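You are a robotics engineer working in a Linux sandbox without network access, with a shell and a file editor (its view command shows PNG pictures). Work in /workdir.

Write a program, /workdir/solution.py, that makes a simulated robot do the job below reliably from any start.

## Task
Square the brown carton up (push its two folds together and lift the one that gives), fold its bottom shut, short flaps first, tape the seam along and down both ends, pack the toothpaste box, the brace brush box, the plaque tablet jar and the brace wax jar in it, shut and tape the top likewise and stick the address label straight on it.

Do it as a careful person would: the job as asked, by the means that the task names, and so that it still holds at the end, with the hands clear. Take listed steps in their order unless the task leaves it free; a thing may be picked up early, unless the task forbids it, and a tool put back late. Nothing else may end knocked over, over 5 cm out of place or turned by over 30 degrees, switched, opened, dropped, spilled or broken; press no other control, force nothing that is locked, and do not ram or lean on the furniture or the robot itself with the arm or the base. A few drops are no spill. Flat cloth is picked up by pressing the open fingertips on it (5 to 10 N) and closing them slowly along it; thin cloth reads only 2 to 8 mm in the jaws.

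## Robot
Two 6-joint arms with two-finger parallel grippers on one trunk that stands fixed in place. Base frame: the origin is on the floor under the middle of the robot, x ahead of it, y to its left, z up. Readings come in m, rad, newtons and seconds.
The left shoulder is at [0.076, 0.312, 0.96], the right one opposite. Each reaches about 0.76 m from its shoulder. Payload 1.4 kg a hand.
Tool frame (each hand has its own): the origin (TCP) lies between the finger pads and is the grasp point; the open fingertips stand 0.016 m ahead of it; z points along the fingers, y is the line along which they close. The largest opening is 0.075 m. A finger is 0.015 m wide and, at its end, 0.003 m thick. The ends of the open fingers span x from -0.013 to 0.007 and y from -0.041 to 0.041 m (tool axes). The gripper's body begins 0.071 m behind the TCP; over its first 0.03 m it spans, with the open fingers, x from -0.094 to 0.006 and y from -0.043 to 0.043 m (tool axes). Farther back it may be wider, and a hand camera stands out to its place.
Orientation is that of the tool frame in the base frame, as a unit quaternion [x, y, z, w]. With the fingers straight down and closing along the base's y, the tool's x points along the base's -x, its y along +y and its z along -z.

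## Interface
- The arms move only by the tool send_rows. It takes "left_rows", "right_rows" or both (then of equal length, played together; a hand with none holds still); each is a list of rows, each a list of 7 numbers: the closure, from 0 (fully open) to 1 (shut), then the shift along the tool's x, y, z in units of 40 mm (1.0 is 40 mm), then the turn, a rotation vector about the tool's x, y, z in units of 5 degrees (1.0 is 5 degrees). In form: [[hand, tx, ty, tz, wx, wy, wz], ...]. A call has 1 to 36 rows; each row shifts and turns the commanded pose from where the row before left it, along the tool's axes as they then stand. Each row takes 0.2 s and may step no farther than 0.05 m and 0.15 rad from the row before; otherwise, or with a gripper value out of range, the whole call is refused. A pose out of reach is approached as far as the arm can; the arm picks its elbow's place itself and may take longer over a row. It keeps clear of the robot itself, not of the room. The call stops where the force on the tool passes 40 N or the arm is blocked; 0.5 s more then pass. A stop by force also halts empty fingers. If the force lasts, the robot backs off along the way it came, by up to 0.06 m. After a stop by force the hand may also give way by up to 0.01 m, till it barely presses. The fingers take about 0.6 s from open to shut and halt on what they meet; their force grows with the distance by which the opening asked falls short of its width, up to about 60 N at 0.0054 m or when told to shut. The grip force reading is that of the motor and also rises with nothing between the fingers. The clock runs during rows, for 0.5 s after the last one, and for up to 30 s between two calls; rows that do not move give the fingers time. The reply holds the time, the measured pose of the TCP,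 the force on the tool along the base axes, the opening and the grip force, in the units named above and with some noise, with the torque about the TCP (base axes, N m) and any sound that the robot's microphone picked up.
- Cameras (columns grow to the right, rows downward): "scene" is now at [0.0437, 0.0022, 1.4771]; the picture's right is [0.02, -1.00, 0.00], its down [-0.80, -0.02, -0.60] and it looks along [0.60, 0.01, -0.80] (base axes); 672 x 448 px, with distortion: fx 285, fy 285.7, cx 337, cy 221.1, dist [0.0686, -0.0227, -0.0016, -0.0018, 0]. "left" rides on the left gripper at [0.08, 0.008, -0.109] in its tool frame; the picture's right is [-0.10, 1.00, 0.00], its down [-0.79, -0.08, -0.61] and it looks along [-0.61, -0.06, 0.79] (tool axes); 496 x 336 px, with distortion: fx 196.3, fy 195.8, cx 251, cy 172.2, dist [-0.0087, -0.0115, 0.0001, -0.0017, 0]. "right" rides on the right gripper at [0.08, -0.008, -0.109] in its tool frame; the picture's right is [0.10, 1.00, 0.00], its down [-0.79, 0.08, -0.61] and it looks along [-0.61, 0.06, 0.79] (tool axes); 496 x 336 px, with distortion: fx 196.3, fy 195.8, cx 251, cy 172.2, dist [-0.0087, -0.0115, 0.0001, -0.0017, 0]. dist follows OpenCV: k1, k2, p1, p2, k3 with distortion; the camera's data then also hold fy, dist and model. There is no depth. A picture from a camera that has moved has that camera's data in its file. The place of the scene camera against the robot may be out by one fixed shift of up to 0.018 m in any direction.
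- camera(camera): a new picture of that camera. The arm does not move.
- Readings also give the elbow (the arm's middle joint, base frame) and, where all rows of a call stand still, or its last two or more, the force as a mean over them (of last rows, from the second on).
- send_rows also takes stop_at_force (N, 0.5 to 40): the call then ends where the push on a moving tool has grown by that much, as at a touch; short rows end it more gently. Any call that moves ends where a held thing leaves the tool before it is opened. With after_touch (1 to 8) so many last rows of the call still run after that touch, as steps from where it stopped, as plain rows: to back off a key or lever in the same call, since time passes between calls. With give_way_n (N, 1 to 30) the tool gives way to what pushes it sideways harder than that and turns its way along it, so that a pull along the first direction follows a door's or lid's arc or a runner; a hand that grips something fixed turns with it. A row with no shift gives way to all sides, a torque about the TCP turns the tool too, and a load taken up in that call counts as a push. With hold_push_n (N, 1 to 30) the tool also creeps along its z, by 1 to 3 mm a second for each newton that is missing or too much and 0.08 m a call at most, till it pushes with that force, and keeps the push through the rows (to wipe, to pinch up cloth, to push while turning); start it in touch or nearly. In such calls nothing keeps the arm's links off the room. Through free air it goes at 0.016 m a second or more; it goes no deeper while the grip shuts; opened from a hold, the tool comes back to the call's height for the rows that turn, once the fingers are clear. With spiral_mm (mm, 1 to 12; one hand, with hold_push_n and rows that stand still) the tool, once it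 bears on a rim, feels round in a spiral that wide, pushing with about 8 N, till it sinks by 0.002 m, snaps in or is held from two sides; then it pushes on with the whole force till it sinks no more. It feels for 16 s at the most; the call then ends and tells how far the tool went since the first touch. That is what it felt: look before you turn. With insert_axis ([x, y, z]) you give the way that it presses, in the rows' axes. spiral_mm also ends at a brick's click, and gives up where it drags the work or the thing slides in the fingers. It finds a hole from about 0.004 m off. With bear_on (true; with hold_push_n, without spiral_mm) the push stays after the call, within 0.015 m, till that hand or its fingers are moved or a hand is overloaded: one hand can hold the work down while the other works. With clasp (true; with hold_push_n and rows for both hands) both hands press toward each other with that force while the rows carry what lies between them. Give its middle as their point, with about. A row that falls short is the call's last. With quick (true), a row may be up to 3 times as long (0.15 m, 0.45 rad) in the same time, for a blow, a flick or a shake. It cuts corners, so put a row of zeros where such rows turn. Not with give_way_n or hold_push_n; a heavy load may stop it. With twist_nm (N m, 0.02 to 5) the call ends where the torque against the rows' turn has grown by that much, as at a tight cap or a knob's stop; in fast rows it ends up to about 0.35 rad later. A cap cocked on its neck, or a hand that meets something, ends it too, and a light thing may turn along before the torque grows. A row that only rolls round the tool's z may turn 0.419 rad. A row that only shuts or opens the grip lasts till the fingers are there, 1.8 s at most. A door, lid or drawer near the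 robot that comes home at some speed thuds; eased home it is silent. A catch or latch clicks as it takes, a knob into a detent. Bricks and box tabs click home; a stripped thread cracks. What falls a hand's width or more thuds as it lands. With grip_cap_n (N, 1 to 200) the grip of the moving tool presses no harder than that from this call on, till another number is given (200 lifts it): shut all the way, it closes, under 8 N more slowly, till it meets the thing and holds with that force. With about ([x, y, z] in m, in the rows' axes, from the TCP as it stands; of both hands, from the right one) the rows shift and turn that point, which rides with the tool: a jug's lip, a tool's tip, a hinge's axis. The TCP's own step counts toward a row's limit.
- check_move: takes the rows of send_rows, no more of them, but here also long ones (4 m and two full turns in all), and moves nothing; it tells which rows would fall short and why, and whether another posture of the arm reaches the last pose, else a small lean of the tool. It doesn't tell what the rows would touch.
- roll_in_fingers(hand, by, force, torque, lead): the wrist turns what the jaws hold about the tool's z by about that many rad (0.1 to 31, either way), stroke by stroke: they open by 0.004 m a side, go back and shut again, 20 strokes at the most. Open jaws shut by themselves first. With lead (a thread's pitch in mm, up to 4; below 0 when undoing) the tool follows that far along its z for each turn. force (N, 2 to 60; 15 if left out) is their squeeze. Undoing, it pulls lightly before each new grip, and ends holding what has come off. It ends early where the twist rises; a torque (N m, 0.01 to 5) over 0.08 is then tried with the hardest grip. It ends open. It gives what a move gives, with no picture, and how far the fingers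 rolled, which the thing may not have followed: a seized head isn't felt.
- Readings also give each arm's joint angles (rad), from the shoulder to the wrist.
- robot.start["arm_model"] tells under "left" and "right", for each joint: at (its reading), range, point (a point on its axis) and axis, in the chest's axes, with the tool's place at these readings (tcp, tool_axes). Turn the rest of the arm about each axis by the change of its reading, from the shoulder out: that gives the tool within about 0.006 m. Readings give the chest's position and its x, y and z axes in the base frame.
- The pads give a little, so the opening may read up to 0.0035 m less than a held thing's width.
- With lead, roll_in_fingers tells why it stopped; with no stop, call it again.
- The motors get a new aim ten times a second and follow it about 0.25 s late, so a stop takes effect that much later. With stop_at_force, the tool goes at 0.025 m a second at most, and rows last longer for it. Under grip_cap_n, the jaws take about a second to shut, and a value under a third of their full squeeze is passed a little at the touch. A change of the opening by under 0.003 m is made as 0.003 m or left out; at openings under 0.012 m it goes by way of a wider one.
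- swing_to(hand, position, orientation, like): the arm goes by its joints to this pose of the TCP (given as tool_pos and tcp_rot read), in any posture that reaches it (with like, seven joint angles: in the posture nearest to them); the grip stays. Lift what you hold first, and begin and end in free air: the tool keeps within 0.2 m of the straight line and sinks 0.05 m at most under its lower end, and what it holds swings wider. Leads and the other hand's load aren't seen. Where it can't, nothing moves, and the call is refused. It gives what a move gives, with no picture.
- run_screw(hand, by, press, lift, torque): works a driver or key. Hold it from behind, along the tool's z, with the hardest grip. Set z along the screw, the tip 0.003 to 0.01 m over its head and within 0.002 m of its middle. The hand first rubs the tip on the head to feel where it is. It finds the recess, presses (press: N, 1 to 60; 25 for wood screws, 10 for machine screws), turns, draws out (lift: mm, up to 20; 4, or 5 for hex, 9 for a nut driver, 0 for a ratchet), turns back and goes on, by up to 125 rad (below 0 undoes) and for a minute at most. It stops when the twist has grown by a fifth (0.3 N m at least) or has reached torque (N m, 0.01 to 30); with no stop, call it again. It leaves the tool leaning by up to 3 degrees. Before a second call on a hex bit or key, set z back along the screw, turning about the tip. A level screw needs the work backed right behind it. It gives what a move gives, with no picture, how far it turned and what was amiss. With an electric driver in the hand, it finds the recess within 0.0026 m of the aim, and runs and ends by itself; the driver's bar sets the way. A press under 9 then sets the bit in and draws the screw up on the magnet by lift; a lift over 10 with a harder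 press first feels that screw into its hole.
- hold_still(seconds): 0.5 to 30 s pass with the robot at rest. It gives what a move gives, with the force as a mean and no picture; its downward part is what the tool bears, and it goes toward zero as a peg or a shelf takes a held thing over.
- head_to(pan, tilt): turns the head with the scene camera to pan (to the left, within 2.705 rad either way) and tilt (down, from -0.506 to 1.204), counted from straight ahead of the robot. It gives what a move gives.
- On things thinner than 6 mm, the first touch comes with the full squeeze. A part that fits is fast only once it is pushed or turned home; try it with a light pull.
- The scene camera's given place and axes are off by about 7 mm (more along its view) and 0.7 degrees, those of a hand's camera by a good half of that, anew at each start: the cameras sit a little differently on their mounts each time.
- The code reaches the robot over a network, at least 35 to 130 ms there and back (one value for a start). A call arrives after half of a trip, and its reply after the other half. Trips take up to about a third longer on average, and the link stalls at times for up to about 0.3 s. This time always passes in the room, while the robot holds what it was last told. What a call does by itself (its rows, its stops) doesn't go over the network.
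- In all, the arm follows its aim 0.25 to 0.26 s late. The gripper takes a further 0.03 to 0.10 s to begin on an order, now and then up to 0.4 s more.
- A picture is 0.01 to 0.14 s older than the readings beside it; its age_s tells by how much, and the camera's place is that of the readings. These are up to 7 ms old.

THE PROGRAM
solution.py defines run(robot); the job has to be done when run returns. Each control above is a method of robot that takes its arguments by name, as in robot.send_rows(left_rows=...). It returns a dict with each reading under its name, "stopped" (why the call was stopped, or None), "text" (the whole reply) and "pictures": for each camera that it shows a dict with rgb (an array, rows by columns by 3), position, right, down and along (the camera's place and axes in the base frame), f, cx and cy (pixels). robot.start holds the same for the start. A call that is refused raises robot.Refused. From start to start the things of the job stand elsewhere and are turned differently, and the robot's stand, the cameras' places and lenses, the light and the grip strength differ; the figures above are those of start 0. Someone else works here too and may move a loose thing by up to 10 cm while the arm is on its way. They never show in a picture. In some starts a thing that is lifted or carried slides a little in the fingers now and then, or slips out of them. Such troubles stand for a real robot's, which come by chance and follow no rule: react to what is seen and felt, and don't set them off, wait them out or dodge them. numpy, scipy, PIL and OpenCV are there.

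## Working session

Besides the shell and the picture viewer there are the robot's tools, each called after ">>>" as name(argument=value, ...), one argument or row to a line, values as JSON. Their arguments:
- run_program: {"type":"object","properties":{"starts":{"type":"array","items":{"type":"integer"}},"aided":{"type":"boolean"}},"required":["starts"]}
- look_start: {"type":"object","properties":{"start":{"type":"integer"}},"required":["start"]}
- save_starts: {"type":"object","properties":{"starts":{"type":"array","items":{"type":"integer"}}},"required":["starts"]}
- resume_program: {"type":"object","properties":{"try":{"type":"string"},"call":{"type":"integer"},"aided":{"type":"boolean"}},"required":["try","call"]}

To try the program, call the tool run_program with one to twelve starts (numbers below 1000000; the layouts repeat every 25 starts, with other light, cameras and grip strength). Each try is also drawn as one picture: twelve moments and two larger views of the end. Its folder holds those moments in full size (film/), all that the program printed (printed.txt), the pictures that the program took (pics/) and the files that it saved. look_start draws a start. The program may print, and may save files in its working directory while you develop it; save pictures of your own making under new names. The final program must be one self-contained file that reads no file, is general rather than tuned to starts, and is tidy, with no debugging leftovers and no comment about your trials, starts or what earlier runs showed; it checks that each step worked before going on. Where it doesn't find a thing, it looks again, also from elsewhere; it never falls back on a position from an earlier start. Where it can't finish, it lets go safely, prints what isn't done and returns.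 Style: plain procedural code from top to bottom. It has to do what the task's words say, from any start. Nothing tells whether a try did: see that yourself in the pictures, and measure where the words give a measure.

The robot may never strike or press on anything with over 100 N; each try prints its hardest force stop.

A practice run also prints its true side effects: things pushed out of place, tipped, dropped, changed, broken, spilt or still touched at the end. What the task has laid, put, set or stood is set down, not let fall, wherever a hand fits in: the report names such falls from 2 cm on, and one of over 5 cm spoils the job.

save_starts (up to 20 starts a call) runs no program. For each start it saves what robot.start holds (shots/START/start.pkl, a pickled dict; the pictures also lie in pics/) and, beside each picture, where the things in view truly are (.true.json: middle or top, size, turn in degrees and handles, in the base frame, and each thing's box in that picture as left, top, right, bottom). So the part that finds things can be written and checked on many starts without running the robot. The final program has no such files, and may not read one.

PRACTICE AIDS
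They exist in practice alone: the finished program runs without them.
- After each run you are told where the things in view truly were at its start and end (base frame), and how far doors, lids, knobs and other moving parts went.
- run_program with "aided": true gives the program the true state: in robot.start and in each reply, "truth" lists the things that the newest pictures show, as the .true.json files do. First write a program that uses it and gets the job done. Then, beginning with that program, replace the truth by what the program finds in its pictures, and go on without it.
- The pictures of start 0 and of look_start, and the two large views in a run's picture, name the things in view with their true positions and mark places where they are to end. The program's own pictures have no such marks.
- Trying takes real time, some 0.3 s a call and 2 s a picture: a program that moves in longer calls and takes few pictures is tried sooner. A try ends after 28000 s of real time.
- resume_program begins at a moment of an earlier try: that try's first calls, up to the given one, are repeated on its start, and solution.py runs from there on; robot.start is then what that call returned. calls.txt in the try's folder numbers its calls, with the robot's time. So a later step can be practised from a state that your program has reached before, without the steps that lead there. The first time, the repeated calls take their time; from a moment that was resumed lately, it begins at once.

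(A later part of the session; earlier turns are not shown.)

```bash
cd /workdir && sed -n 1,480p dev/job.py
```

```text
def within(box, v, u, height):
    """A point given by its place over the carton's footprint and its height over the table."""
    return box.c + rz(box.yaw) @ V(v, u, height)


def relative(box, point):
    return (point - box.c) @ rz(box.yaw)


def outside(points, box, half=(0.0735, 0.1035)):
    """How far points lie from a rectangle on the table, by default the footprint of the standing carton."""
    return np.linalg.norm(np.maximum(abs(relative(box, points))[..., :2] - half, 0), axis=-1)


# ---------------------------------------------------------------- finding the carton, and calibrating on it

def sample(view, points):
    """Log colours at these points of the room."""
    uv = pixels(view, points).astype(np.float32)
    colours = cv2.remap(view.log, uv.reshape(-1, uv.shape[-2], 2), None, cv2.INTER_LINEAR)
    return colours.reshape(*uv.shape[:-1], 3)


def faces(box):
    """Points spread over the carton's panels."""
    quads, shares = carton_quads(box), np.linspace(0.08, 0.92, 4)
    return np.concatenate([quads[:, 0] + a * (quads[:, 1] - quads[:, 0]) + b * (quads[:, 3] - quads[:, 0])
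                           for a in shares for b in shares])


def unevenness(view, points):
    """How far the colours at these points are from being one and the same brown, or tape."""
    colours = sample(view, points)
    warmth = colours[..., 0] - colours[..., 2]
    middle = np.median(warmth, axis=-1)
    off = warmth - middle[..., None]
    return np.where(S.taped & (off > 0.28), 0, np.minimum(abs(off), 0.1)).mean(-1) + (abs(middle - 0.65) > 0.35)


def likely_places(view, box, reach, turn):
    """Places around the expected one at which the carton's outline would hold the most even brown."""
    steps = np.arange(-reach, reach + 0.001, 0.012)
    shifts = np.array([V(x, y, 0) for x in steps for y in steps])
    points, ranked = faces(box) - box.c, []
    for yaw in np.arange(-turn, turn + 1, 5):
        uneven = unevenness(view, box.c + shifts[:, None] + points @ rz(yaw).T)
        ranked.append((uneven.min(), *shifts[uneven.argmin(), :2], yaw))
    return [changed(box, np.r_[t[1:], np.zeros(5)]) for t in sorted(ranked)[:4]]


def expect(box, place=0.012, yaw=4.0, skew=2.0, flaps=3.0):
    """Follow the carton anew from this guess, with these doubts."""
    S.box = S.guess = box
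    follow(np.r_[place, place, yaw, skew, np.broadcast_to(flaps, 4)])


def accept(result):
    believe(result)
    S.box = changed(S.guess, S.x[N:])


def find_carton(*guesses, reach=0.12, turn=20, **doubts):
    """With the arms out of the way, search the scene picture for the carton in any of the guessed states."""
    rest()
    view, results = look("scene"), []
    for box in [box for guess in guesses for box in [guess] + likely_places(view, guess, reach, turn)]:
        expect(box, **doubts)
        result = sight(view, shape_of(box))
        view.p, view.R = camera_pose("scene", view.picture, result.x)
        results.append((result.score - 800 * unevenness(view, faces(changed(box, result.x[N:]))), result, box))
    _, result, box = max(results, key=lambda entry: entry[0]); say("  scene", [f"{e[0]:.0f}/{e[1].score:.0f}" for e in results], f"{result.share:.2f}")
    require(result.share > 0.3, "the carton is not to be seen")
    expect(box, **doubts)
    accept(result)
    S.view = develop("scene", view.picture)
    return S.box


def glance(side, view=None):
    """Improve what is known of the carton and of this arm from its camera. Tells whether the carton was there."""
    result = sight(view or look(side), shape_of(S.guess))
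    there = result.count * result.share > 7
    if there:
        accept(result)
    return there


def facing(target, R, distance):
    """The pose from which a hand's camera has the target just above its fingertips."""
    return target - distance * unit(R @ V(-0.36, 0, 1)) - R @ V(0.08, 0, -0.109), R, JAWS


def correct(measure, measured, doubt):
    """A Kalman step for a direct measurement."""
    H = np.array([(measure(S.x + step) - measure(S.x)) / 1e-4 for step in 1e-4 * np.eye(len(S.x))]).T
    gain = np.linalg.solve(H @ S.P @ H.T + doubt ** 2 * np.eye(len(H)), H @ S.P).T
    believe(SimpleNamespace(x=S.x + gain @ (measured - measure(S.x)), P=S.P - gain @ H @ S.P))


def calibrate_mount(side, views):
    """Place a hand's camera by its open fingertips, the only dark things that all its views share."""
    def expected(x):
        (offset, mount), x = S.mount[side], x[FIRST[side]:]
        corners = np.array([V(0.005, y, TIP) for y in (-0.039, 0.039)])
        return pixels(views[0], corners, (offset + x[9:12], turned(x[12:15]) @ mount)).ravel()

    light, found = np.max([view.rgb[..., 0] for view in views], axis=0).astype(np.float32), []
    for u, v in np.rint(expected(S.x)).astype(int).reshape(2, 2):
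        patch = cv2.resize(light[v - 18:v + 22, u - 22:u + 22], None, fx=4, fy=4, interpolation=cv2.INTER_CUBIC)
        dark = patch < (np.percentile(patch, 4) + np.percentile(patch[:40], 30)) / 2
        labels = cv2.connectedComponents(dark.astype(np.uint8))[1]
        rows, columns = np.nonzero(labels == np.bincount(labels[-8:][dark[-8:]], minlength=2).argmax())
        top = rows < rows.min() + 5
        found += [u - 22 + (columns[top].mean() - 1.5) / 4, v - 18 + (rows.min() - 2) / 4]
    error = found - expected(S.x)
    if abs(error).max() < 17 and abs(error[1] - error[3]) < 3.5:
        correct(expected, V(*found), 0.7)


def calibrate():
    """Find the flat carton, then learn each arm's joint offsets from three views of it."""
    S.x, S.P = np.zeros(N), np.diag(DOUBT ** 2)
    box = find_carton(S.box, reach=0.2, turn=30, skew=0.2, flaps=0.3)
    S.tint["scene"] = np.median(sample(S.view, faces(box)), axis=0)
    for side, s in MIRROR.items():
        views = []
        for azimuth, tilt, roll in ((40, 22, 0), (65, 30, 75), (45, 25, -65)):
            swing(**{side: facing(within(box, 0, -0.07, 0), lean(azimuth * s, tilt, roll * s), 0.32)}, wait=1)
            views.append(look(side))
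        rest(side)
        calibrate_mount(side, views)
        require(sum(glance(side, view) for view in views) > 1, "the carton was not to be seen from the hand")
        S.tint[side] = np.median([np.median(sample(view, faces(S.box)[::2]), axis=0) for view in views], axis=0)
    box = S.box
    require(size(find_carton(box, skew=0.2, flaps=0.3).c - box.c) < 0.008, "the carton has moved")


# ---------------------------------------------------------------- finding the other things by their colours

# Each test takes red over green, green over blue and lightness, all as logarithms and relative to the carton.
COLOURS = {
    "red": lambda a, b, light: (a > 0.42) & (b < 0.12),
    "orange": lambda a, b, light: (a > 0.1) & (a < 0.5) & (b > 0.25),
    "purple": lambda a, b, light: (a > -0.1) & (b < -0.6),
    "green": lambda a, b, light: (a < -0.42) & (b > -0.22),
    "blue": lambda a, b, light: (a < -0.27) & (b < -0.48) & (b < 0.6 * a - 0.1),
    "dark": lambda a, b, light: (b < -0.25) & (a > -0.5) & (light < -0.25),
    "white": lambda a, b, light: (b < -0.15) & (light > 0.25),
    "grey": lambda a, b, light: (abs(a + 0.2) < 0.13) & (abs(b + 0.31) < 0.15),
    "not wood": lambda a, b, light: b < -0.15,
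}
CELL = 0.0015


def coloured(view, colour, points=None):
    """Which of these points of the room, or else which pixels, show the colour."""
    c = (view.log if points is None else sample(view, points)) - S.tint[view.name]
    return COLOURS[colour](c[..., 0] - c[..., 1], c[..., 1] - c[..., 2], c.mean(-1)) & (c.mean(-1) > -2.5)


def colour_map(view, colour, height, middle, half):
    """Where a level square shows the colour, with x along the columns, and the place of its first cell."""
    xs, ys = middle[:2, None] + np.arange(-half, half, CELL)
    points = np.stack(np.broadcast_arrays(xs, ys[:, None], TABLE + height), -1)
    return coloured(view, colour, points).astype(np.uint8), points[0, 0, :2]


def morphed(mask, operation, width):
    return cv2.morphologyEx(mask, operation, cv2.getStructuringElement(cv2.MORPH_ELLIPSE, (int(width / CELL) | 1,) * 2))


def patch(view, colour, height, sides, near, reach, join=0.005, yaw=0):
    """The patch of a colour, this high over the table and near a place and yaw, whose sides are most like those given."""
    mask, origin = colour_map(view, colour, height, near, reach + sides[0])
    for operation, width in ((cv2.MORPH_OPEN, 0.004), (cv2.MORPH_CLOSE, join), (cv2.MORPH_OPEN, min(sides[1] / 4, 0.018))):
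        mask = morphed(mask, operation, width)
        contours = cv2.findContours(mask, cv2.RETR_EXTERNAL, cv2.CHAIN_APPROX_NONE)[0]
        cv2.drawContours(mask, contours, -1, 1, cv2.FILLED)
    found = []
    for contour in contours:
        corners = cv2.boxPoints(cv2.minAreaRect(contour)) * CELL + origin
        short, long = sorted(corners[[0, 2]] - corners[1], key=size)
        misfit = max(abs(size(long) - sides[0]), abs(size(short) - sides[1])) / (0.012 + 0.12 * sides[0])
        if misfit < 1 and size(corners.mean(0) - near[:2]) < reach:
            found.append(SimpleNamespace(c=on_table(corners.mean(0)), yaw=yaw + wrap(heading(long) - yaw, 180), misfit=misfit))
    return min(found, key=lambda thing: thing.misfit, default=None)


def wheel(pitch):
    """From the table under the middle of its handle to the middle of its roll, for a gun on its edge; and the handle's height."""
    ahead, _, up = rot(Y, pitch) @ V(HUB[0], 0, -0.024)
    return V(ahead, 0, 0.055), 0.055 - up


def gun_marks(side, pitch):
    """Groups of points on the gun, each with its colour and weight. Upside down, a side plate covers the roll."""
    handle = [V(x, 0, 0.038) for x in np.linspace(-0.06, 0.04, 8)]
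    around = [V(x, y, 0.035) for x in (-0.06, -0.02, 0.02) for y in (-0.03, 0.03)] + [V(-0.085, 0, 0.035)] * 2
    rim = [HUB + V(0.048 * cos(a), 0.048 * sin(a), 0.048) for a in range(-15, 196, 30)]
    hub = [HUB + V(0.025 * cos(a), 0.025 * sin(a), 0.055) for a in range(0, 360, 45)]
    plate = [V(x, y, 0.058) for x in (0.07, 0.11, 0.15) for y in (-0.018, 0.018)] + [V(0.18, -0.012, 0.065), V(0.205, -0.03, 0.065)]
    head = [(rim, "orange", 1), (rim, "red", 0.5), (hub, "red", 0.25)]
    if side < 0:
        head = [(plate, "grey", 1), (rim[2:6], "grey", -1), (around, "grey", -0.5), (rim[2:6], "orange", 0.25)]
    if side == 0:
        middle, height = wheel(pitch)
        roller = [V(ROLLER[0], y, 0.07) for y in (-0.012, 0, 0.012)]
        handle, around, roller = ((points - 0.038 * Z) @ rot(Y, pitch).T + height * Z for points in (handle, around, roller))
        tread = [middle + V(0.04 * sin(a), y, 0.04 * cos(a)) for a in range(-60, 61, 20) for y in (0, 0.015)]
        head = [(tread, "orange", 0.75), (tread, "red", -1), (roller, "orange", 0.35)]
    return [(points * V(1, side or 1, 1), colour, weight) for points, colour, weight in [(handle, "red", 1), (around, "red", -1), *head]]


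def by_handle(view, gun):
    """The lying gun placed exactly by its handle, if that is about where it is expected."""
    handle = gun.side and patch(view, "red", 0.025 + 0.004 * gun.side, (0.133, 0.03), gun.c, 0.035, yaw=gun.yaw)
    return handle and SimpleNamespace(c=handle.c, yaw=handle.yaw, side=gun.side)


def see_gun(view, near, reach):
    """The gun, by the middle of its handle. Its yaw points to the roller; its side is -1 upside down and 0 on its edge."""
    found = [SimpleNamespace(score=0)]
    for side, pitch in ((1, 0), (-1, 0), (0, -21), (0, 48)):
        marks = gun_marks(side, pitch)
        mask, origin = colour_map(view, "red", marks[0][0][:, 2].mean(), near, reach)
        cells = np.argwhere(morphed(mask, cv2.MORPH_OPEN, 0.012)[::3, ::3])
        places = np.c_[origin + 3 * CELL * cells[:, ::-1], np.full(len(cells), TABLE)]
        for yaw in range(-180, 180, 3) if len(places) else ():
            scores = sum(weight * coloured(view, colour, places[:, None] + points @ rz(yaw).T).mean(1) for points, colour, weight in marks)
            found.append(SimpleNamespace(c=places[scores == scores.max()].mean(0), yaw=yaw, side=side, pitch=pitch, score=scores.max()))
    gun = max(found, key=lambda gun: gun.score); say("  gun", view.name, gun.score and (mm(gun.c[:2]), gun.yaw, gun.side, gun.pitch), [round(max([g.score for g in found[1:] if (g.side, g.pitch) == k] + [0]), 2) for k in ((1, 0), (-1, 0), (0, -21), (0, 48))])
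    return (by_handle(view, gun) or gun) if gun.score > 1.6 else None


def survey():
    """Note where the tray, the gun, the label feeder and the table's front edge are."""
    view, c = look("scene"), S.box.c
    S.tray = patch(view, "not wood", 0.008, (0.282, 0.172), c + 0.24 * Y, 0.2)
    S.gun = see_gun(view, c - 0.33 * Y, 0.3)
    S.feeder = patch(view, "dark", 0.0375, (0.16, 0.155), c - 0.48 * Y, 0.25, join=0.012)
    require(S.tray and S.gun and S.feeder, "the tray, the tape gun and the label feeder are not all to be seen")
    line = on_table(S.tray.c) - np.arange(0.15, 0.3, CELL)[:, None] * X
    S.front = line[coloured(view, "not wood", line).argmax(), 0]


def plan():
    """Choose where the carton is squared up, where it is stood and packed, where it is taped, and where the gun waits."""
    S.spot = on_table(V(max(0.39, S.tray.c[0] - 0.1), S.tray.c[1] - 0.245))
    S.stand = on_table(V(max(0.42, S.tray.c[0] - 0.11), min(S.spot[1], 0.03)))
    S.bench = carton(V(min(S.tray.c[0] + 0.045, 0.465), min(S.tray.c[1] - 0.25, 0.02)), 54, 90)
    S.parking = parking_place(); say("park", mm(S.parking.c), round(S.parking.yaw))


# ---------------------------------------------------------------- the tape gun

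# Places in the gun's axes, from the middle of its handle: x toward the roller, y toward the roll, z up as it lies.
ROLLER, HUB, WEIGHT = V(0.233, -0.032, 0), V(0.122, 0.03, 0), V(0.112, 0.016, -0.004)
GRASPS = {"plain": (V(0.018, 0, -0.002), lean(0, 20)), "reversed": (V(0.047, 0, -0.002), lean(0, 20, 180)),
          "from the far side": (V(0.02, 0, -0.002), lean(0, -20, 180)), "by the end": (V(-0.045, 0, 0), lean(0, 0, 180))}


def lying(gun, lift=0.0):
    """The place of the roller and the axes of a gun on the table."""
    return gun.c + rz(gun.yaw) @ ROLLER + (0.029 + lift) * Z, rz(gun.yaw)


def holding(roller, G, force=(0, 0, 0), carried=1.0, grasp=None):
    """The way point at which the held gun has this roller place and these axes, and pushes with a force."""
    offset, R = grasp or S.grasp
    loads = (4 * carried * Z, roller + G @ (WEIGHT - ROLLER)), (V(*force), roller)
    return loaded("right", roller + G @ (offset - ROLLER), G @ R, *loads)


def held_gun():
    (p, R), (offset, turn) = pose("right"), S.grasp
    return p + R @ turn.T @ (ROLLER - offset), R @ turn.T


def find_gun():
    """Look for the gun in the scene picture, or else from the right hand, which sees behind the carton."""
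    rest()
    gun = see_gun(look("scene"), V(0.55, -0.2), 0.45)
    if not gun:
        swing(right=at("right", V(0.5, -0.25, 1.0), lean(35, 30), gap=JAWS), wait=1)
        gun = see_gun(look("right"), V(0.65, -0.1), 0.3)
    require(gun, "the tape gun is not to be seen")
    return gun


def grip_gun(way, cap=200):
    def over(lift, back=0.0):
        roller, G = lying(S.gun, lift)
        return (*holding(roller - back * G[:, 0], G, carried=0), 0.055)

    S.grasp = GRASPS[way]
    for _ in range(4):
        swing(right=over(0.1, 0.04 * (way == "plain")), wait=1)
        view = look("right")
        before, S.gun = S.gun, by_handle(view, S.gun) or see_gun(view, S.gun.c, 0.15) or find_gun()
        require(S.gun.side == before.side, "the tape gun does not lie as it seemed to")
        if size(S.gun.c - before.c) < 0.02:
            break
    S.home = S.home or S.gun
    swing(right=over(0.08))
    go(right=[over(0.05), over(0)], step=0.015)
    grip("right", 0, cap, wait=3 if cap > 60 else 12, thing="gun")
    require(0.017 < opening("right") < 0.026, "the tape gun's handle was missed")


def take_gun(way):
    grip_gun(way)
    S.pivot["right"] = S.grasp[1].T @ (ROLLER - S.grasp[0])
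    go(right=holding(*lying(S.gun, 0.015)), step=0.01)
    go(right=[holding(*lying(S.gun, 0.08)), aloft(S.gun)], step=0.025)


def aloft(place):
    """The gun flat above a place, higher than the label feeder and away from the carton."""
    roller, G = lying(place, 0.1)
    return holding(roller - max(roller[1] - S.bench.c[1] + 0.21, 0.04) * Y, G)


def lay_gun(place):
    swing(right=aloft(place))
    go(right=[holding(*lying(place, lift)) for lift in (0.08, 0.012)], step=0.03)
    go(right=holding(*lying(place, -0.002), carried=0), step=0.005)
    S.gun, S.pivot["right"] = place, TIP * Z
    grip("right", 0.055, wait=2)
    go(right=(aim("right")[0] + 0.1 * Z, None))


def leeway(gun):
    """How far the parts of a gun lying like this keep from the carton's places, the label feeder and the table's front edge."""
    def beside(c, half):
        return outside(points, SimpleNamespace(c=c, yaw=0), half)

    discs = np.array([V(-0.065, 0, 0), V(0, 0, 0), V(0.06, 0, 0), HUB, V(0.19, -0.01, 0), ROLLER])
    points = gun.c + discs * V(1, gun.side, 1) @ rz(gun.yaw).T
    gaps = np.array([beside(S.bench.c, 0) - 0.127, beside(S.bench.c - 0.05 * X, (0.12, 0.105)),
                     beside(S.feeder.c - 0.01 * X, (0.075, 0.064)), S.tray.c[0] + 0.19 - points[:, 0]])
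    return np.r_[(gaps - V(0.05, 0.04, 0.035, 0.058, 0.03, 0.02)).min(1), points[3, 0] - S.front - 0.05]


def parking_place():
    """A free place where the gun lies across the arm, so that the wrist can take it in either grasp."""
    ranked = []
    for x in np.arange(0.25, 0.59, 0.015):
        for y in np.arange(-0.52, -0.2, 0.015):
            for across in (67, 76, 85, 94, 103):
                gun = SimpleNamespace(c=on_table(V(x, y)), yaw=heading(V(x - 0.06, y + 0.3)) + across, side=1)
                way = size(gun.c + rz(gun.yaw) @ HUB - S.gun.c)
                ranked.append((min(leeway(gun).min(), 0.035) - 0.0004 * abs(across - 85) - 0.01 * way, gun))
    for _, gun in sorted(ranked, key=lambda entry: -entry[0]):
        if min(room("right", *holding(*lying(gun, lift), grasp=grasp)) for grasp in (GRASPS["plain"], GRASPS["reversed"]) for lift in (0, 0.1)) > 5:
            return gun
    raise Trouble("there is no room to turn the tape gun")


def clearance(p, R):
    """How far a hand at this pose keeps from the carton and the label feeder."""
    points = p + np.array([V(0, 0, 0), V(-0.044, 0, -0.09), V(0.09, 0, -0.118)]) @ R.T
    feeder = np.hypot(outside(points, S.feeder, 0.06), np.maximum(points[:, 2] - TABLE - 0.075, 0))
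    return (np.minimum(outside(points, S.box), feeder) - V(0.025, 0.055, 0.025)).min()


def lane():
    """The y of the free strip of table between the carton and the label feeder."""
    return (S.bench.c[1] + S.feeder.c[1]) / 2 - 0.035


def easiest(poses, pointing):
    """The lean of the right hand, as near a direction as may be, for which these poses keep clear of its limits and of things."""
    def merit(R):
        return min(6, *[min(room("right", *p[:2]), 500 * clearance(*p[:2])) for p in poses(R)]) + R[:, 2] @ pointing

    R = max((lean(azimuth, tilt) for azimuth in range(-60, 61, 15) for tilt in range(10, 71, 5)), key=merit); say("  lean", np.round(R[:, 2], 2), round(merit(R), 1))
    require(merit(R) > -3, "the tape gun lies out of reach")
    return R


def topple_gun():
    """Push a gun that stands on its edge over by the top of its roll, to the side that has more room."""
    def merit(side):
        fallen = SimpleNamespace(c=S.gun.c - side * (height + 0.027) * G[:, 1], yaw=S.gun.yaw + side * S.gun.pitch, side=side)
        return np.minimum(leeway(fallen), 0) @ V(1, 0, 3, 0.5, 3) + 0.01 * side

    def sweep(R):
        stages = (-0.065, 0.2), (-0.065, 0.03), (0.05, 0.035), (0.03, 0.2)
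        return [at("right", S.gun.c + G @ middle + along * way + lift * Z, R, gap=0) for along, lift in stages]

    G, (middle, height) = rz(S.gun.yaw), wheel(S.gun.pitch)
    way = -max((1, -1), key=merit) * G[:, 1]; say("  topple", mm(S.gun.c + G @ middle), np.round(way, 2), round(merit(1), 3), round(merit(-1), 3))
    above, beside, beyond, off = sweep(easiest(sweep, 0.6 * way - 0.4 * G[:, 0] - Z))
    swing(right=above)
    go(right=beside, step=0.025)
    go(right=beyond, step=0.006); tr("toppled", *gn())
    go(right=off)


def draw_gun():
    """Press on the roll of a gun that cannot be gripped where it lies, and slide it into the lane, lengthwise and nearer."""
    def press(share, R, lift=0.0, down=0.0):
        return at("right", start + share * shift + lift * Z, rz(share * turn) @ R, down * (0.4 * share * unit(shift) - Z), 0.05)

    start = S.gun.c + rz(S.gun.yaw) @ (WEIGHT * V(1, S.gun.side, 0)) + 0.057 * Z
    aside = lane() - start[1]
    shift = V(max(S.front + 0.1, 0.4) - start[0] if abs(aside) < 0.07 else 0, aside, 0)
    shift, turn = unit(shift) * min(size(shift), 0.14), -np.clip(wrap(S.gun.yaw, 180), -35, 35)
    R = easiest(lambda R: [press(share, R) for share in (0, 0.5, 1)], -Z); say("  draw", mm(start), mm(shift), round(turn))
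    swing(right=press(0, R, 0.08))
    go(right=press(0, R, 0.04), step=0.02)
    for lift in (0.012, -0.002):
        go(right=press(0, R, lift), step=0.005)
        if tips("right")[2] > start[2] + lift + 0.01:
            start[2] = tips("right")[2]
            break
    go(right=press(0, R, down=10), step=0.005); tr("on roll", mm(tips("right") - start))
    go(right=[press(share, R, down=10) for share in (0.5, 1)], step=0.008, turn=2.3); tr("drawn", mm(tips("right") - start))
    point, R = tips("right"), pose("right")[1]
    go(right=[at("right", point, R, -4 * Z), at("right", point + 0.06 * Z, R)], step=0.015)


def turn_gun_over():
    """Grip the handle's end so lightly that the gun hangs down from the fingers, and lay it in the lane on its other side."""
    def hand(point, R, load=4.0):
        return loaded("right", point, R, (load * Z, point))

    def arc(foot, angle, yaw, lift=0.0):
        return foot + 0.28 * (Z * sin(angle) - rz(yaw)[:, 0] * cos(angle)) + (0.029 - 0.017 * sin(angle) + lift) * Z

    grip_gun("by the end", 12)
    yaw, R = S.gun.yaw, aim("right")[1]
    foot = S.gun.c + 0.235 * rz(yaw)[:, 0]
    go(right=[hand(arc(foot - back * rz(yaw)[:, 0], angle, yaw), R, 2) for angle, back in ((20, 0), (45, 0.06), (70, 0.13))], step=0.012); tr("raised", *gn())
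    go(right=hand(arc(foot - 0.21 * rz(yaw)[:, 0], 90, yaw, 0.025), R), step=0.012); tr("hangs", *gn())
    grip("right", 0, thing="gun")
    foot = on_table(V(max(S.front + 0.33, 0.64), lane()))
    swing(right=hand(arc(foot - 0.21 * X, 90, 0, 0.035), lean(0, 20))); tr("turned", *gn())
    go(right=[hand(arc(foot - 0.12 * X, 70, 0, 0.035), lean(0, 35)), hand(arc(foot, 45, 0, 0.03), lean(0, 55))], step=0.012, turn=3)
    go(right=[hand(arc(foot, angle, 0), lean(0, tilt), 0) for angle, tilt in ((35, 55), (20, 45), (6, 30))], step=0.012, turn=3); tr("low", *gn())
    grip("right", 0, 12, thing="gun")
    go(right=hand(arc(foot, 0, 0, -0.002), lean(0, 25), -3), step=0.005); tr("laid", *gn())
    grip("right", 0.055, wait=2)
    go(right=(aim("right")[0] + 0.1 * Z, None))


def park_gun():
    """Bring the gun to its parking place, right side up, from wherever it lies."""
    def fits(way):
        poses = [holding(*lying(place, lift), grasp=GRASPS[way]) for place in (S.gun, S.parking) for lift in (0, 0.1)]
        return clearance(*poses[0]) > 0 and min(room("right", *p) for p in poses) > -2

    for _ in range(10):
        gun = S.gun = find_gun()
        parked = size(gun.c - S.parking.c) < 0.05 and abs(wrap(gun.yaw - S.parking.yaw)) < 25
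        ways = [way for way in list(GRASPS)[:3] if fits(way) and (gun.c + rz(gun.yaw) @ HUB)[1] < S.box.c[1] - 0.15]; say("  ways", parked, ways)
        if parked and gun.side > 0:
            return
        if parked and gun.side < 0:
            turn_gun_over()
        elif ways and gun.side:
            take_gun(ways[0])
            lay_gun(S.parking)
        else:
            (draw_gun if gun.side else topple_gun)()
            find_carton(S.box, reach=0.08)
    raise Trouble("the tape gun cannot be fetched")


def put_gun_back():
    park_gun()
    take_gun("plain")
    lay_gun(S.home)
    gun = find_gun()
    require(size(gun.c - S.home.c) < 0.035 and abs(wrap(gun.yaw - S.home.yaw)) < 20, "the tape gun is not back in its place")


# ---------------------------------------------------------------- squaring the carton up
```

```bash
cd /workdir && sed -n 481,930p dev/job.py
```

```text
def slide(points, goals, turns, force):
    """Press both shut hands on the carton at two points and slide them to two goals."""
    swing(**{s: at(s, points[s] + 0.09 * Z, turns[s], gap=0) for s in SIDES})
    go(**{s: at(s, points[s] + 0.02 * Z, turns[s]) for s in SIDES})
    go(**{s: [at(s, points[s] - 0.002 * Z, turns[s]), at(s, points[s], turns[s], -force * Z)] for s in SIDES}, step=0.005)
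    lag = {s: np.zeros(3) for s in SIDES}
    for share in (0.34, 0.67, 1, 1, 1):
        wanted = goals(share)
        go(**{s: at(s, wanted[s] + lag[s], turns[s], -force * Z) for s in SIDES}, step=0.01)
        errors = {s: (wanted[s] - tips(s)) * V(1, 1, 0) for s in SIDES}
        lag = {s: lag[s] + 0.8 * errors[s] for s in SIDES}
        if share == 1 and max(map(size, errors.values())) < 0.004:
            break
    go(**{s: at(s, tips(s), turns[s], -force / 2 * Z) for s in SIDES}, step=0.012)
    go(**{s: at(s, tips(s) + 0.06 * Z, turns[s]) for s in SIDES}, step=0.02)


def drag(box, c, yaw, spots, turns, force):
    """Slide the carton to a place and yaw by pressing on two spots of it."""
    def goals(share):
        moved = carton(box.c + share * (c - box.c), box.yaw + share * (yaw - box.yaw), box.skew)
        return {s: within(moved, *spots[s]) for s in SIDES}
    slide(goals(0), goals, turns, force)
    box.c, box.yaw = on_table(c), yaw


def make_room():
    """Bring the gun and the flat carton apart, so that a hand fits at each fold."""
    S.gun = find_gun()
    behind = S.spot[0] + 0.13 - (S.gun.c + rz(S.gun.yaw) @ HUB)[0]
    beside = S.gun.c[1] + 0.066 * abs(sin(S.gun.yaw)) - (S.spot[1] - 0.335)
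    if behind > 0.012 or beside > 0.008:
        take_gun("plain")
        lay_gun(SimpleNamespace(c=on_table(V(S.gun.c[0] + max(behind, 0), min(S.gun.c[1], S.spot[1] - 0.335))), yaw=0, side=1))
    for _ in range(3):
        box = find_carton(S.box, skew=0.2, flaps=0.3)
        if size(box.c - S.spot) < 0.015 and abs(box.yaw) < 6:
            return
        drag(box, S.spot, 0, {"left": (0, 0.04, 0.01), "right": (0, -0.17, 0.012)},
             {"left": lean(-45, 15), "right": lean(20, 15)}, 4)
    box = find_carton(S.box, skew=0.2, flaps=0.3)
    require(size(box.c - S.spot) < 0.03 and abs(box.yaw) < 12, "the flat carton does not slide")


# Angle of the lifted wall, push toward the left fold, push down, and the hand's tilt.
RAISING = ((26, 14, 0, 19.5), (32, 11, 0, 19.5), (45, 8, 0, 19.5), (58, 6, 0, 23), (70, 5, 0, 27), (80, 4.5, 0, 31),
           (90, 4.5, 3, 31), (97, 4.5, 9, 31))
OVERBENDING = ((105, 3, 8.5, 31), (115, 1, 7.5, 31), (125, 0, 6.5, 31), (133, 0, 6, 31), (139, 0, 6, 31))


def square_up():
    """The left hand stops the left fold. The right one pushes the right fold toward it, lifts it and overbends it."""
    if S.box.skew > 165:
        make_room()
    box, opened = S.box, 180 - S.box.skew
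    G, x = rz(box.yaw), -0.035
    RL, RR = G @ lean(-90, 26, -90), G @ lean(90, 19.5, 90)
    start = V(x, -0.242, 0)

    def stop(push, down=18):
        return at("left", within(box, x, 0.111, 0.002), RL, G @ V(0, -push, -down))

    def arc(angle, push, down=0, tilt=19.5, clear=0.0):
        risen = V(0, WIDTH * (1 - cos(angle)), WIDTH * sin(angle) - 0.005)
        force = push * unit(V(0, WIDTH + LENGTH, 0) - risen) - down * Z
        return at("right", within(box, *(start + risen + V(0, -clear, clear))), G @ lean(90, tilt, 90), G @ force, 0.015)

    def fold():
        return relative(box, tips("right")) - start

    swing(left=at("left", within(box, x, 0.114, 0.07), RL, gap=0), right=arc(opened, 0, clear=0.06), wait=1)
    require(glance("left") and size(S.box.c - box.c) < 0.012, "the carton has moved")
    go(left=at("left", within(box, x, 0.112, 0.018), RL), right=arc(opened, 0, clear=0.022), step=0.02)
    go(left=[at("left", within(box, x, 0.111, 0.002), RL, 4 * RL[:, 2]), stop(0)], step=0.005)
    if opened < 15:
        go(right=at("right", within(box, x, -0.266, 0.002), RR, 3 * RR[:, 2]), step=0.005)
        start[2] = relative(box, tips("right"))[2]; tr("table", mm(relative(box, tips("left"))), mm(relative(box, tips("right"))))
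        go(right=at("right", within(box, x, -0.238, start[2] - 0.002), RR, G @ V(0, 3, -3)), step=0.005)
        start[1] = relative(box, tips("left"))[1] - 0.353
        go(left=stop(4), right=arc(2, 7, 2), step=0.005)
        start[1] += fold()[1]; tr("2", mm(relative(box, tips("left"))), mm(relative(box, tips("right"))))
        go(left=stop(5), right=arc(8, 7), step=0.005)
        go(left=stop(12), right=arc(10, 18), step=0.01, turn=2.3); tr("10", mm(fold()))
        require(fold()[1] < 0.025, "the finger slipped off the carton's fold")
        go(right=arc(20, 17), step=0.006, turn=2.3); tr("20", mm(fold()))
        require(fold()[1] < 0.035, "the finger slipped off the carton's fold")
    go(left=[stop(7)] * 3 + [stop(4, 14)], right=[arc(*stage) for stage in RAISING if stage[0] > opened], step=0.01, turn=2.3); tr("97", mm(fold()))
    go(left=[at("left", within(box, x, 0.135, 0.04), RL), at("left", within(box, x, 0.25, 0.12), RL),
             at("left", within(box, x, 0.33, 0.2), G @ lean(-90, 10, -90))], step=0.03); tr("free", mm(fold()))
    go(right=[arc(*stage) for stage in OVERBENDING], step=0.01); tr("139", mm(fold()))
    bent = 180 - np.degrees(np.arcsin(min((fold()[2] + 0.005) / WIDTH, 1)))
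    slid = fold()[1] - WIDTH * (1 - cos(bent))
    start[1] += slid
    go(right=[arc(angle, 0, 1, 31) for angle in (130, 120, 110, 100)] + [arc(95, 0, 0, 35, clear=0.04)], step=0.015)
    box = recheck(variant(c=within(box, 0, slid + 0.005, 0), skew=max(235 - bent, 99)), skew=6); say("  felt", round(bent), mm(slid))
    require(box.skew < 106, "the carton did not stay square")


def pinching(slant, pitch):
    """Jaws that close across a level flap from the front left, then pitched down toward the far side."""
    return rot(Y, pitch) @ lean(-slant, 90, 90)


def stand_up():
    """Pinch the uppermost near flap of the lying carton and swing the carton onto its far end."""
    if not S.box.lying:
        return
    box, yaw, lower = S.box, 10, S.box.lower
    G, spot = rz(box.yaw), V(-0.095, 0.01, 0)
    roof, R = carton_quads(box)[0].mean(0), rz(box.yaw) @ pinching(47, 30)
    middle, goal = roof - 0.0718 * Z, S.stand
    foot = HINGE[0] + (BOARD if lower else FLAP[0])

    def swung(share, clear=0.012, over=0):
        c, B = middle + share * (goal - middle), rz(box.yaw + share * (yaw - box.yaw))
        c[2] = TABLE + foot * sin(90 * share) + 0.0735 * cos(90 * share) + clear
        return at("left", c + B @ rot(Y, 90 * share) @ (spot + 0.0718 * Z), B @ pinching(47, max(30, 90 * share + over)))

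    swing(left=at("left", roof + G @ (spot + V(-0.05, 0.02, 0.06)), R, gap=0.056), wait=1)
    require(glance("left") and size(S.box.c - box.c) < 0.012, "the carton has moved")
    go(left=[at("left", roof + G @ (spot + shift), R) for shift in (V(-0.04, 0.015, -0.008), V(0, 0, -0.008))], step=0.015)
    go(left=at("left", roof + G @ (spot + V(0.004, 0, 0.012)), R, gap=0.015), step=0.005)
    grip("left", 0, cap=20, thing="carton"); tr("pinched", opening("left"))
    go(left=[swung(share) for share in (0.1, 0.2, 0.33, 0.5)] + [swung(share, 0.02, 8) for share in (0.65, 0.8, 1)], step=0.015, turn=5.7); tr("hang")
    go(left=swung(1, -0.002), step=0.005, turn=2.3); tr("down")
    grip("left", 0.05)
    p, R = aim("left")
    go(left=(p - 0.07 * R[:, 2], R), step=0.02)
    recheck(carton(goal, yaw, box.skew + 4 * (not lower), lower=lower), reach=0.06, skew=4)


def variant(**changes):
    return SimpleNamespace(**{**vars(S.box), **changes})


def best_angle(views, box, flap):
    """The carton with one flap at whichever of its usual angles fits all the views best."""
    def merit(rival):
        expect(rival, place=0.005, yaw=2, skew=1, flaps=5)
        return sum(sight(view, shape_of(rival)).score for view in views)

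    angles = [box.upper[flap]] + [angle for angle in (0, 27, 52, 88) if abs(angle - box.upper[flap]) > 12]
    return max((changed(box, np.r_[np.zeros(4), (angle - box.upper[flap]) * np.eye(4)[flap]]) for angle in angles), key=merit)


def recheck(guess, *doubtful, reach=0.05, **doubts):
    """Find the opened carton in the scene picture, look at it from both hands, and read the doubtful flaps' angles."""
    box = find_carton(guess, reach=reach, **doubts)
    views = [S.view]
    for side, s in MIRROR.items():
        swing(**{side: facing(within(box, 0, 0, 0.12), lean(50 * s, 25), 0.33)}, wait=1)
        views.append(look(side))
    rest()
    if doubtful:
        for flap in doubtful:
            box = best_angle(views, box, flap)
        expect(box, flaps=5)
    require(all(glance(view.name, view) for view in views[not doubtful:]), "the carton has moved")
    return S.box


# ---------------------------------------------------------------- folding the flaps

FAR, LEFT, NEAR, RIGHT = range(4)
LEVER = 0.054


def crease(box, flap):
    """The middle of a flap's crease, on the inner face, and the directions out of the carton and along the crease."""
    a, b = carton_quads(box)[3 * flap + 1, :2]
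    out = np.cross(unit(b - a), Z)
    return (a + b) / 2 - out * BOARD / 2, out, unit(b - a)


def leading(R, out, angle, gap):
    """From between the fingertips to the edge that touches a flap at this angle: the outer pad's, if the jaws are open."""
    x, y, _ = np.clip(5 * (out * cos(angle) + Z * sin(angle)) @ R, -1, 1)
    return R @ V(-0.0015 - 0.0065 * x, np.sign(out @ R[:, 1]) * gap / 2 if gap else -0.003 * y, 0)


def on_flap(side, flap, R, angle, reach, push=0.0, clear=0.0, inward=0.0, lift=0.0, gap=0.0, lead=0.0):
    """Fingertips on a flap's outer face, this far from the crease, pushing across it and level inward, and leading it by an angle.

    Short flaps are pushed toward the long diagonal, which squares a skewed carton instead of collapsing it.
    """
    c, out, along = crease(S.box, flap)
    c = c + flap % 2 * np.interp(S.box.skew, [90, 97, 100, 120], [0, 0.008, 0.022, 0.028]) * along
    normal, radial = out * cos(angle + lead) + Z * sin(angle + lead), Z * cos(angle + lead) - out * sin(angle + lead)
    point = c + reach * radial + (BOARD + clear) * normal - leading(R, out, angle, gap) + lift * Z
    line = unit((S.box.c - c) * V(1, 1, 0))
    return at(side, point, R, (push * cos(angle) + inward) * line - push * sin(angle) * Z, gap)


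def felt(side, flap, near):
    """The angle of the flap that this hand's tips lie on, and how far from the crease they lie."""
    c, out, _ = crease(S.box, flap)
    d = tips(side) + leading(pose(side)[1], out, near, S.gap[side]) - c
    d = V(d[2], -d @ out)
    return wrap(heading(d) - 80) + 80 + np.degrees(np.arcsin(min(BOARD / size(d), 1))), size(d)


def toward(flap, tilt, roll=0):
    """A hand that leans in over a flap from outside."""
    return lean(S.box.yaw + 90 * flap + 180, tilt, roll)


def break_crease(side, flap, R, gap, push, brace):
    """Bend a fresh crease with a pad, pushing harder as long as it resists. brace(force) is the other hand's way point."""
    other, angle, reach, most = SIDES[side == "left"], max(S.box.upper[flap], 0), LEVER, push + 6
    go(**{side: on_flap(side, flap, R, angle, reach, gap=gap), other: brace(0)}, step=0.005)
    for _ in range(10):
        force = push * np.interp(angle, [25, 55], [1, 0.7])
        go(**{side: on_flap(side, flap, R, angle, reach, force, gap=gap, lead=12), other: brace(force * cos(angle + 18))}, step=0.005)
        before, (angle, lever) = angle, felt(side, flap, angle); tr(f"bend {flap} {force:.1f} {angle:.0f}:{lever*1000:.0f}", mm(relative(S.box, tips(side))), mm(relative(S.box, tips(other))))
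        require(0.033 < lever < 0.074, "the finger slipped on a flap")
        if angle > 58:
            return
        reach = np.clip(reach + 0.6 * (LEVER - lever), LEVER - 0.008, LEVER + 0.012)
        if angle < before + 8:
            push = min(push + 1.5, most)
    require(angle > 45, "a flap does not fold")


def break_short_creases():
    """Bend one short flap after the other with the pads of open jaws, while the other hand backs the carton."""
    flaps, G = {"left": LEFT, "right": RIGHT}, rz(S.box.yaw)
    turns = {s: G @ rot(Y, -25) @ G.T @ toward(flaps[s], 12, 90 * MIRROR[s]) for s in SIDES}

    def astride(side, angle, reach, **how):
        return on_flap(side, flaps[side], turns[side], angle, reach, gap=0.055, **how)

    left, right = S.box.upper[[LEFT, RIGHT]]
    if min(left, right) > 17:
        return
    swing(**{s: astride(s, 0, 0.057, clear=0.02, lift=0.05) for s in SIDES})
    if right < 17:
        go(right=astride("right", 0, 0.057, clear=0.018), left=astride("left", 0, 0.026, clear=0.018), step=0.02)
        break_crease("right", RIGHT, turns["right"], 0.055, 6, lambda force: astride("left", 0, 0.026, inward=force))
        go(right=[astride("right", 50, 0.055), astride("right", 35, 0.05, clear=0.004)],
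           left=[astride("left", 0, 0.026), astride("left", 0, 0.035, clear=0.01)], step=0.01)
    go(right=astride("right", 35, 0.024, clear=0.006), left=astride("left", 0, 0.057, clear=0.01), step=0.01)
    break_crease("left", LEFT, turns["left"], 0.055, 6, lambda force: astride("right", 35, 0.024, inward=force))
    go(left=[astride("left", 45, 0.055), astride("left", 30, 0.057, clear=0.01), astride("left", 30, 0.057, clear=0.01, lift=0.05)],
       right=[astride("right", 35, 0.024), astride("right", 30, 0.04, clear=0.01), astride("right", 30, 0.057, clear=0.01, lift=0.05)], step=0.012); tr("broken")
    box = recheck(variant(upper=V(0, 28, 0, 26), skew=min(S.box.skew, 95)), LEFT, RIGHT, flaps=(3, 8, 3, 8))
    require(min(box.upper[[LEFT, RIGHT]]) > 15, "the short flaps do not bend")


def fold_short_flaps():
    """Overbend both short flaps together so that they rest level."""
    flaps = {"left": LEFT, "right": RIGHT}

    def way(side, angle, **how):
        tilt = np.interp(angle, [55, 90, 115, 135, 150, 168], [50, 40, 35, 28, 21, 15])
        return on_flap(side, flaps[side], toward(flaps[side], tilt), angle, 0.048, **how)

    break_short_creases(); mark("broken")
    swing(**{s: way(s, 28, clear=0.02, lift=0.05) for s in SIDES})
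    go(**{s: way(s, 28, clear=0.015) for s in SIDES}, step=0.02)
    go(**{s: [way(s, 35)] + [way(s, angle, push=3) for angle in (55, 70, 85, 100, 120)] for s in SIDES}, step=0.006); tr("120", [round(felt(s, flaps[s], 120)[0]) for s in SIDES])
    go(**{s: [way(s, 135, push=4), way(s, 150, push=5), way(s, 168, push=6)] for s in SIDES}, step=0.004); tr("168", [round(felt(s, flaps[s], 160)[0]) for s in SIDES])
    go(**{s: [way(s, angle) for angle in (155, 140, 120, 100, 80)] + [way(s, 70, clear=0.015, lift=0.07)] for s in SIDES}, step=0.01)
    box = recheck(variant(upper=V(0, 87, 0, 87), skew=93), LEFT, RIGHT, flaps=(4, 8, 4, 8))
    require(min(box.upper[[LEFT, RIGHT]]) > 80, "the short flaps do not stay down")


def turn_carton():
    """Carry the standing carton by its near flap to where it is taped."""
    box, c, yaw = S.box, S.bench.c, S.bench.yaw

    def way(share, lift=0.0, gap=None):
        moved = changed(box, np.r_[share * (c - box.c)[:2], share * (yaw - box.yaw), np.zeros(5)])
        middle, out, along = crease(moved, NEAR)
        return at("left", middle + out * BOARD / 2 - 0.01 * along + (0.042 + lift) * Z, rz(moved.yaw) @ pinching(45, 90), gap=gap)

    swing(left=way(0, 0.07, 0.05), wait=1)
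    require(glance("left") and size(S.box.c - box.c) < 0.012, "the carton has moved")
    go(left=way(0), step=0.015)
    grip("left", 0.015)
    grip("left", 0, cap=25, thing="carton")
    go(left=[way(share, 0.003) for share in (0.25, 0.5, 0.75, 1)], step=0.012, turn=4)
    go(left=way(1, -0.001), step=0.005)
    grip("left", 0.045, wait=3)
    go(left=way(1, 0.07), step=0.02)
    box = recheck(variant(c=c, yaw=yaw))
    require(size(box.c - c) < 0.025 and abs(box.yaw - yaw) < 8, "the carton did not come along")


def along_seam(tilt):
    """The left hand leaning in over the carton's left end, with its jaws across the seam."""
    return lean(S.box.yaw - 90, tilt)


def over_far_flap(outward):
    """The left hand along the far flap, leaning away from the right one."""
    return rot(rz(S.box.yaw) @ Y, outward) @ along_seam(30)


def fold_near_flap():
    """The right hand folds the near flap while the shut left one backs the carton low on the far flap."""
    R = toward(NEAR, 28, -90)

    def near(angle, reach, **how):
        return on_flap("right", NEAR, R, angle, reach, gap=0.035, **how)

    def back(**how):
        return on_flap("left", FAR, over_far_flap(33), 0, 0.026, **how)

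    if S.box.upper[NEAR] > 38:
        return
    swing(left=back(clear=0.025, lift=0.08), right=near(0, LEVER, clear=0.018, lift=0.05))
    go(left=back(clear=0.018), right=near(0, LEVER, clear=0.015), step=0.02)
    break_crease("right", NEAR, R, 0.035, 8, lambda force: back(inward=force))
    go(right=[near(78, 0.05, push=6), near(90, 0.046, push=10)], left=[back(), back(clear=0.01)], step=0.005); tr("near down", np.round(felt("right", NEAR, 90), 3))
    go(right=[near(70, 0.046, clear=0.005), near(50, 0.052, clear=0.01), near(50, 0.052, clear=0.02, lift=0.05)],
       left=[back(clear=0.02), back(clear=0.025, lift=0.08)], step=0.01)
    box = recheck(variant(upper=V(0, 88, 52, 88)), NEAR, flaps=(4, 3, 8, 3))
    require(box.upper[NEAR] > 38, "the near flap does not stay folded")


def fold_far_flap():
    """The right hand's open jaws hold the near flap, the short flaps and the carton down; the left hand folds the far flap."""
    R = toward(NEAR, 35, -90)

    def far(angle, reach, **how):
        return on_flap("left", FAR, over_far_flap(12), angle, reach, gap=0.04, **how)

    def hold(lift=0.0, away=0.0, down=0.0, inward=0.0):
        c, out, _ = crease(S.box, NEAR)
        point = c + (0.01 + away - 0.025 * cos(35)) * out + (0.004 + lift - 0.025 * sin(35)) * Z
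        return at("right", point, R, -inward * out - down * Z, gap=0.05)

    if S.box.upper[FAR] > 38:
        return
    swing(left=far(0, 0.057, clear=0.018, lift=0.05), right=hold(0.09, 0.013))
    go(left=far(0, 0.057, clear=0.015), right=hold(0.05, 0.008), step=0.02)
    go(right=[hold(0.02, 0.007, 3), hold(0.003, 0.003, 10), hold(down=14)], step=0.005); tr("cradle", mm(relative(S.box, tips("right"))))
    require(tips("right")[2] < crease(S.box, NEAR)[0][2], "the near flap does not go down")
    break_crease("left", FAR, over_far_flap(12), 0.04, 8, lambda force: hold(down=14, inward=max(force - 4, 0)))
    go(left=[far(78, 0.048, push=6), far(90, 0.042, push=11)], right=hold(down=12), step=0.005); tr("far down", np.round(felt("left", FAR, 90), 3))
    go(left=[far(70, 0.04, clear=0.005), far(50, 0.05, clear=0.01), far(50, 0.05, clear=0.02, lift=0.05)],
       right=[hold(0.01, 0, 5), hold(0.04, 0.008), hold(0.09, 0.023)], step=0.01)
    box = recheck(variant(upper=V(50, 88, 52, 88)), FAR, flaps=(10, 3, 6, 3))
    require(min(box.upper[[FAR, NEAR]]) > 35, "the long flaps do not stay folded")


# ---------------------------------------------------------------- taping

END, TAIL = LENGTH / 2 + BOARD + 0.012, (0.043, 0.048)


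def on_top(v, u, height=0.0):
    """A point over the shut long flaps."""
    return within(S.box, v, u, crease(S.box, FAR)[0][2] - TABLE + BOARD + height)


def rolling(u, height, pitch, along=0.0, down=0.0, v=0.0):
    """The upright gun with its roller's axle at this place by the seam and its handle pitched forward."""
    G = rz(S.box.yaw)
    axes = G @ rot(X, -pitch) @ np.array([[0, 0, -1], [0, -1, 0], [-1, 0, 0]])
    return holding(on_top(v, u, height), axes, G @ V(0, along, -down))


def aside():
    """The upright gun beside the carton: higher than its top, and low over the table, where it is turned over."""
    return [rolling(-0.16, height, 0, v=-0.11) for height in (0.04, TABLE + 0.06 - on_top(0, 0)[2])]


def straddle(height, down=0.0, back=0.0):
    """The left hand's open jaws on both long flaps, pushing down and back toward the right end."""
    return at("left", on_top(0, 0.065, height), along_seam(35), rz(S.box.yaw) @ V(0, -back, -down), 0.07)


def steady(height, down=0.0, v=0.05):
    """The shut left hand on the far flap, out of the gun's way."""
    return at("left", on_top(v, 0.02, height), lean(-82, 60, -30), -down * Z, 0)


def rips():
    """How often the tape has been heard to come off its roll, as it does while it is being laid."""
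    return S.heard.count("rip")


def seat_gun():
    """Learn from the outlines of its red hub and handle how the gun sits between the pads. Tells whether they were seen."""
    def project(t):
        return pixels(view, p + (marks - t[:3]) @ lean(t[4], t[3], 180) @ R.T).T[::-1]

    def misfit(t):
        rows, columns = project(t)
        return np.r_[map_coordinates(depth, (rows, columns), order=1, mode="nearest") * np.clip(rows / 4 - 1, 0, 1), t[1] / 0.002, t[4] / 2]

    def share(result):
        shown = project(result.x)[0] > 8
        return (abs(result.fun[:-2][shown]) < 1.5).sum() / max(shown.sum(), 20)

    view, (p, R) = look("right"), pose("right")
    red = cv2.medianBlur(coloured(view, "red").astype(np.uint8), 5)
    depth = cv2.GaussianBlur(cv2.distanceTransform(red, cv2.DIST_L2, 5) - cv2.distanceTransform(1 - red, cv2.DIST_L2, 5), (0, 0), 1)
    marks = np.array([V(0.1233 + 0.0334 * cos(a), 0.0244 + 0.0334 * sin(a), 0.0292) for a in range(80, 281, 8)]
                     + [V(0.0693, y, 0.0156) for y in np.linspace(-0.005, 0.004, 8)]
                     + [V(x, y, 0.0136) for x in (0.061, 0.064) for y in (-0.0097, 0.0097)])
    best = max((least_squares(misfit, V(x, 0, z, tilt, 0), x_scale=V(1, 1, 1, 1000, 1000), loss="soft_l1")
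                for x in (0.03, 0.047) for z in (-0.002, 0.014) for tilt in (10, 30)), key=lambda result: share(result) - result.cost / 100)
    offset, tilt = best.x[:3] * V(1, 0, 1), best.x[3]; say("  seat", mm(best.x[:3] - GRASPS["reversed"][0]), round(tilt - 20, 1), round(best.x[4], 1), round(share(best), 2), round(best.cost, 1), mm((ROLLER - offset) @ rot(Y, 20 - tilt) - ROLLER + GRASPS['reversed'][0]))
    roller = lean(0, tilt, 180).T @ (ROLLER - offset)
    if share(best) > 0.8 and size(roller - S.pivot["right"]) > 0.005:
        S.grasp, S.pivot["right"] = (offset, lean(0, tilt, 180)), roller
    return share(best) > 0.8


def shut_long_flaps():
    """Bring the upright gun before the right end, then press both long flaps down with the left hand."""
    swing(right=aside()[1])
    require(seat_gun(), "the tape gun has slid in the fingers")
    go(right=[rolling(-0.16, -TAIL[0], 0, v=-0.04), rolling(-END - 0.02, -TAIL[0], -8)], step=0.03)
    swing(left=straddle(0.1), wait=1)
    require(glance("left") or S.box.upper.min() > 80, "the carton has moved")
    require(seat_gun(), "the tape gun has slid in the fingers")
    go(left=straddle(0.04), right=rolling(-END - 0.02, -TAIL[0], -8), step=0.015)
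    go(left=[straddle(0.025, 2), straddle(0.012, 8), straddle(0, 16)], step=0.005); tr("straddle", mm(relative(S.box, tips("left") - on_top(0, 0) + S.box.c)))


def tape_first_end(push):
    """Roll up the right end, hop over its edge and roll on to the middle. Tells whether the tape came along."""
    seat_gun()
    go(right=[rolling(-END + 0.003, -TAIL[0], -8), rolling(-END, -TAIL[0], -8, push)], left=[straddle(0, 16), straddle(0, 16, push - 3)], step=0.004); tr("press", *where())
    go(right=[rolling(-END, -0.02, -8, push, -0.5), rolling(-END, -0.012, -8, push - 1)], step=0.004); tr("up", *where())
    before = rips()
    go(right=[rolling(-END - 0.003, -0.011, -8), rolling(-END - 0.003, 0.006, -5), rolling(-END + 0.006, 0.02, -3)], left=straddle(0, 16), step=0.005)
    for u in (-0.089, -0.076):
        seat_gun()
        go(right=[rolling(u, 0.02, 0), rolling(u, 0.008, 0), rolling(u, 0.01, 0, 0, push)], step=0.004); tr("land", *where())
        if held_gun()[0][2] > on_top(0, 0)[2] - 0.003:
            break
        go(right=[rolling(-END - 0.003, 0.006, -5), rolling(-END + 0.006, 0.025, -3)], step=0.005)
    go(right=rolling(-0.015, 0.01, 0, 0.5, push), step=0.006); tr("mid", *where())
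    if rips() > before + 1:
        return True
    go(right=[rolling(-0.015, 0.03, 0), rolling(-END - 0.015, 0.03, -5), rolling(-END - 0.015, -TAIL[0], -8)], step=0.012)


def tape_seam(push):
    """Roll on from the middle while the gun pitches forward. Tells whether the tape came along."""
    seat_gun()
    before = rips()
    go(right=[rolling(-0.015, 0.01, 0, 0, push), rolling(0.03, 0.01, 15, 0, push), rolling(0.08, 0.01, 45, 0, push)], step=0.006, turn=3); tr("late", *where())
    if rips() > before + 3:
        return True
```

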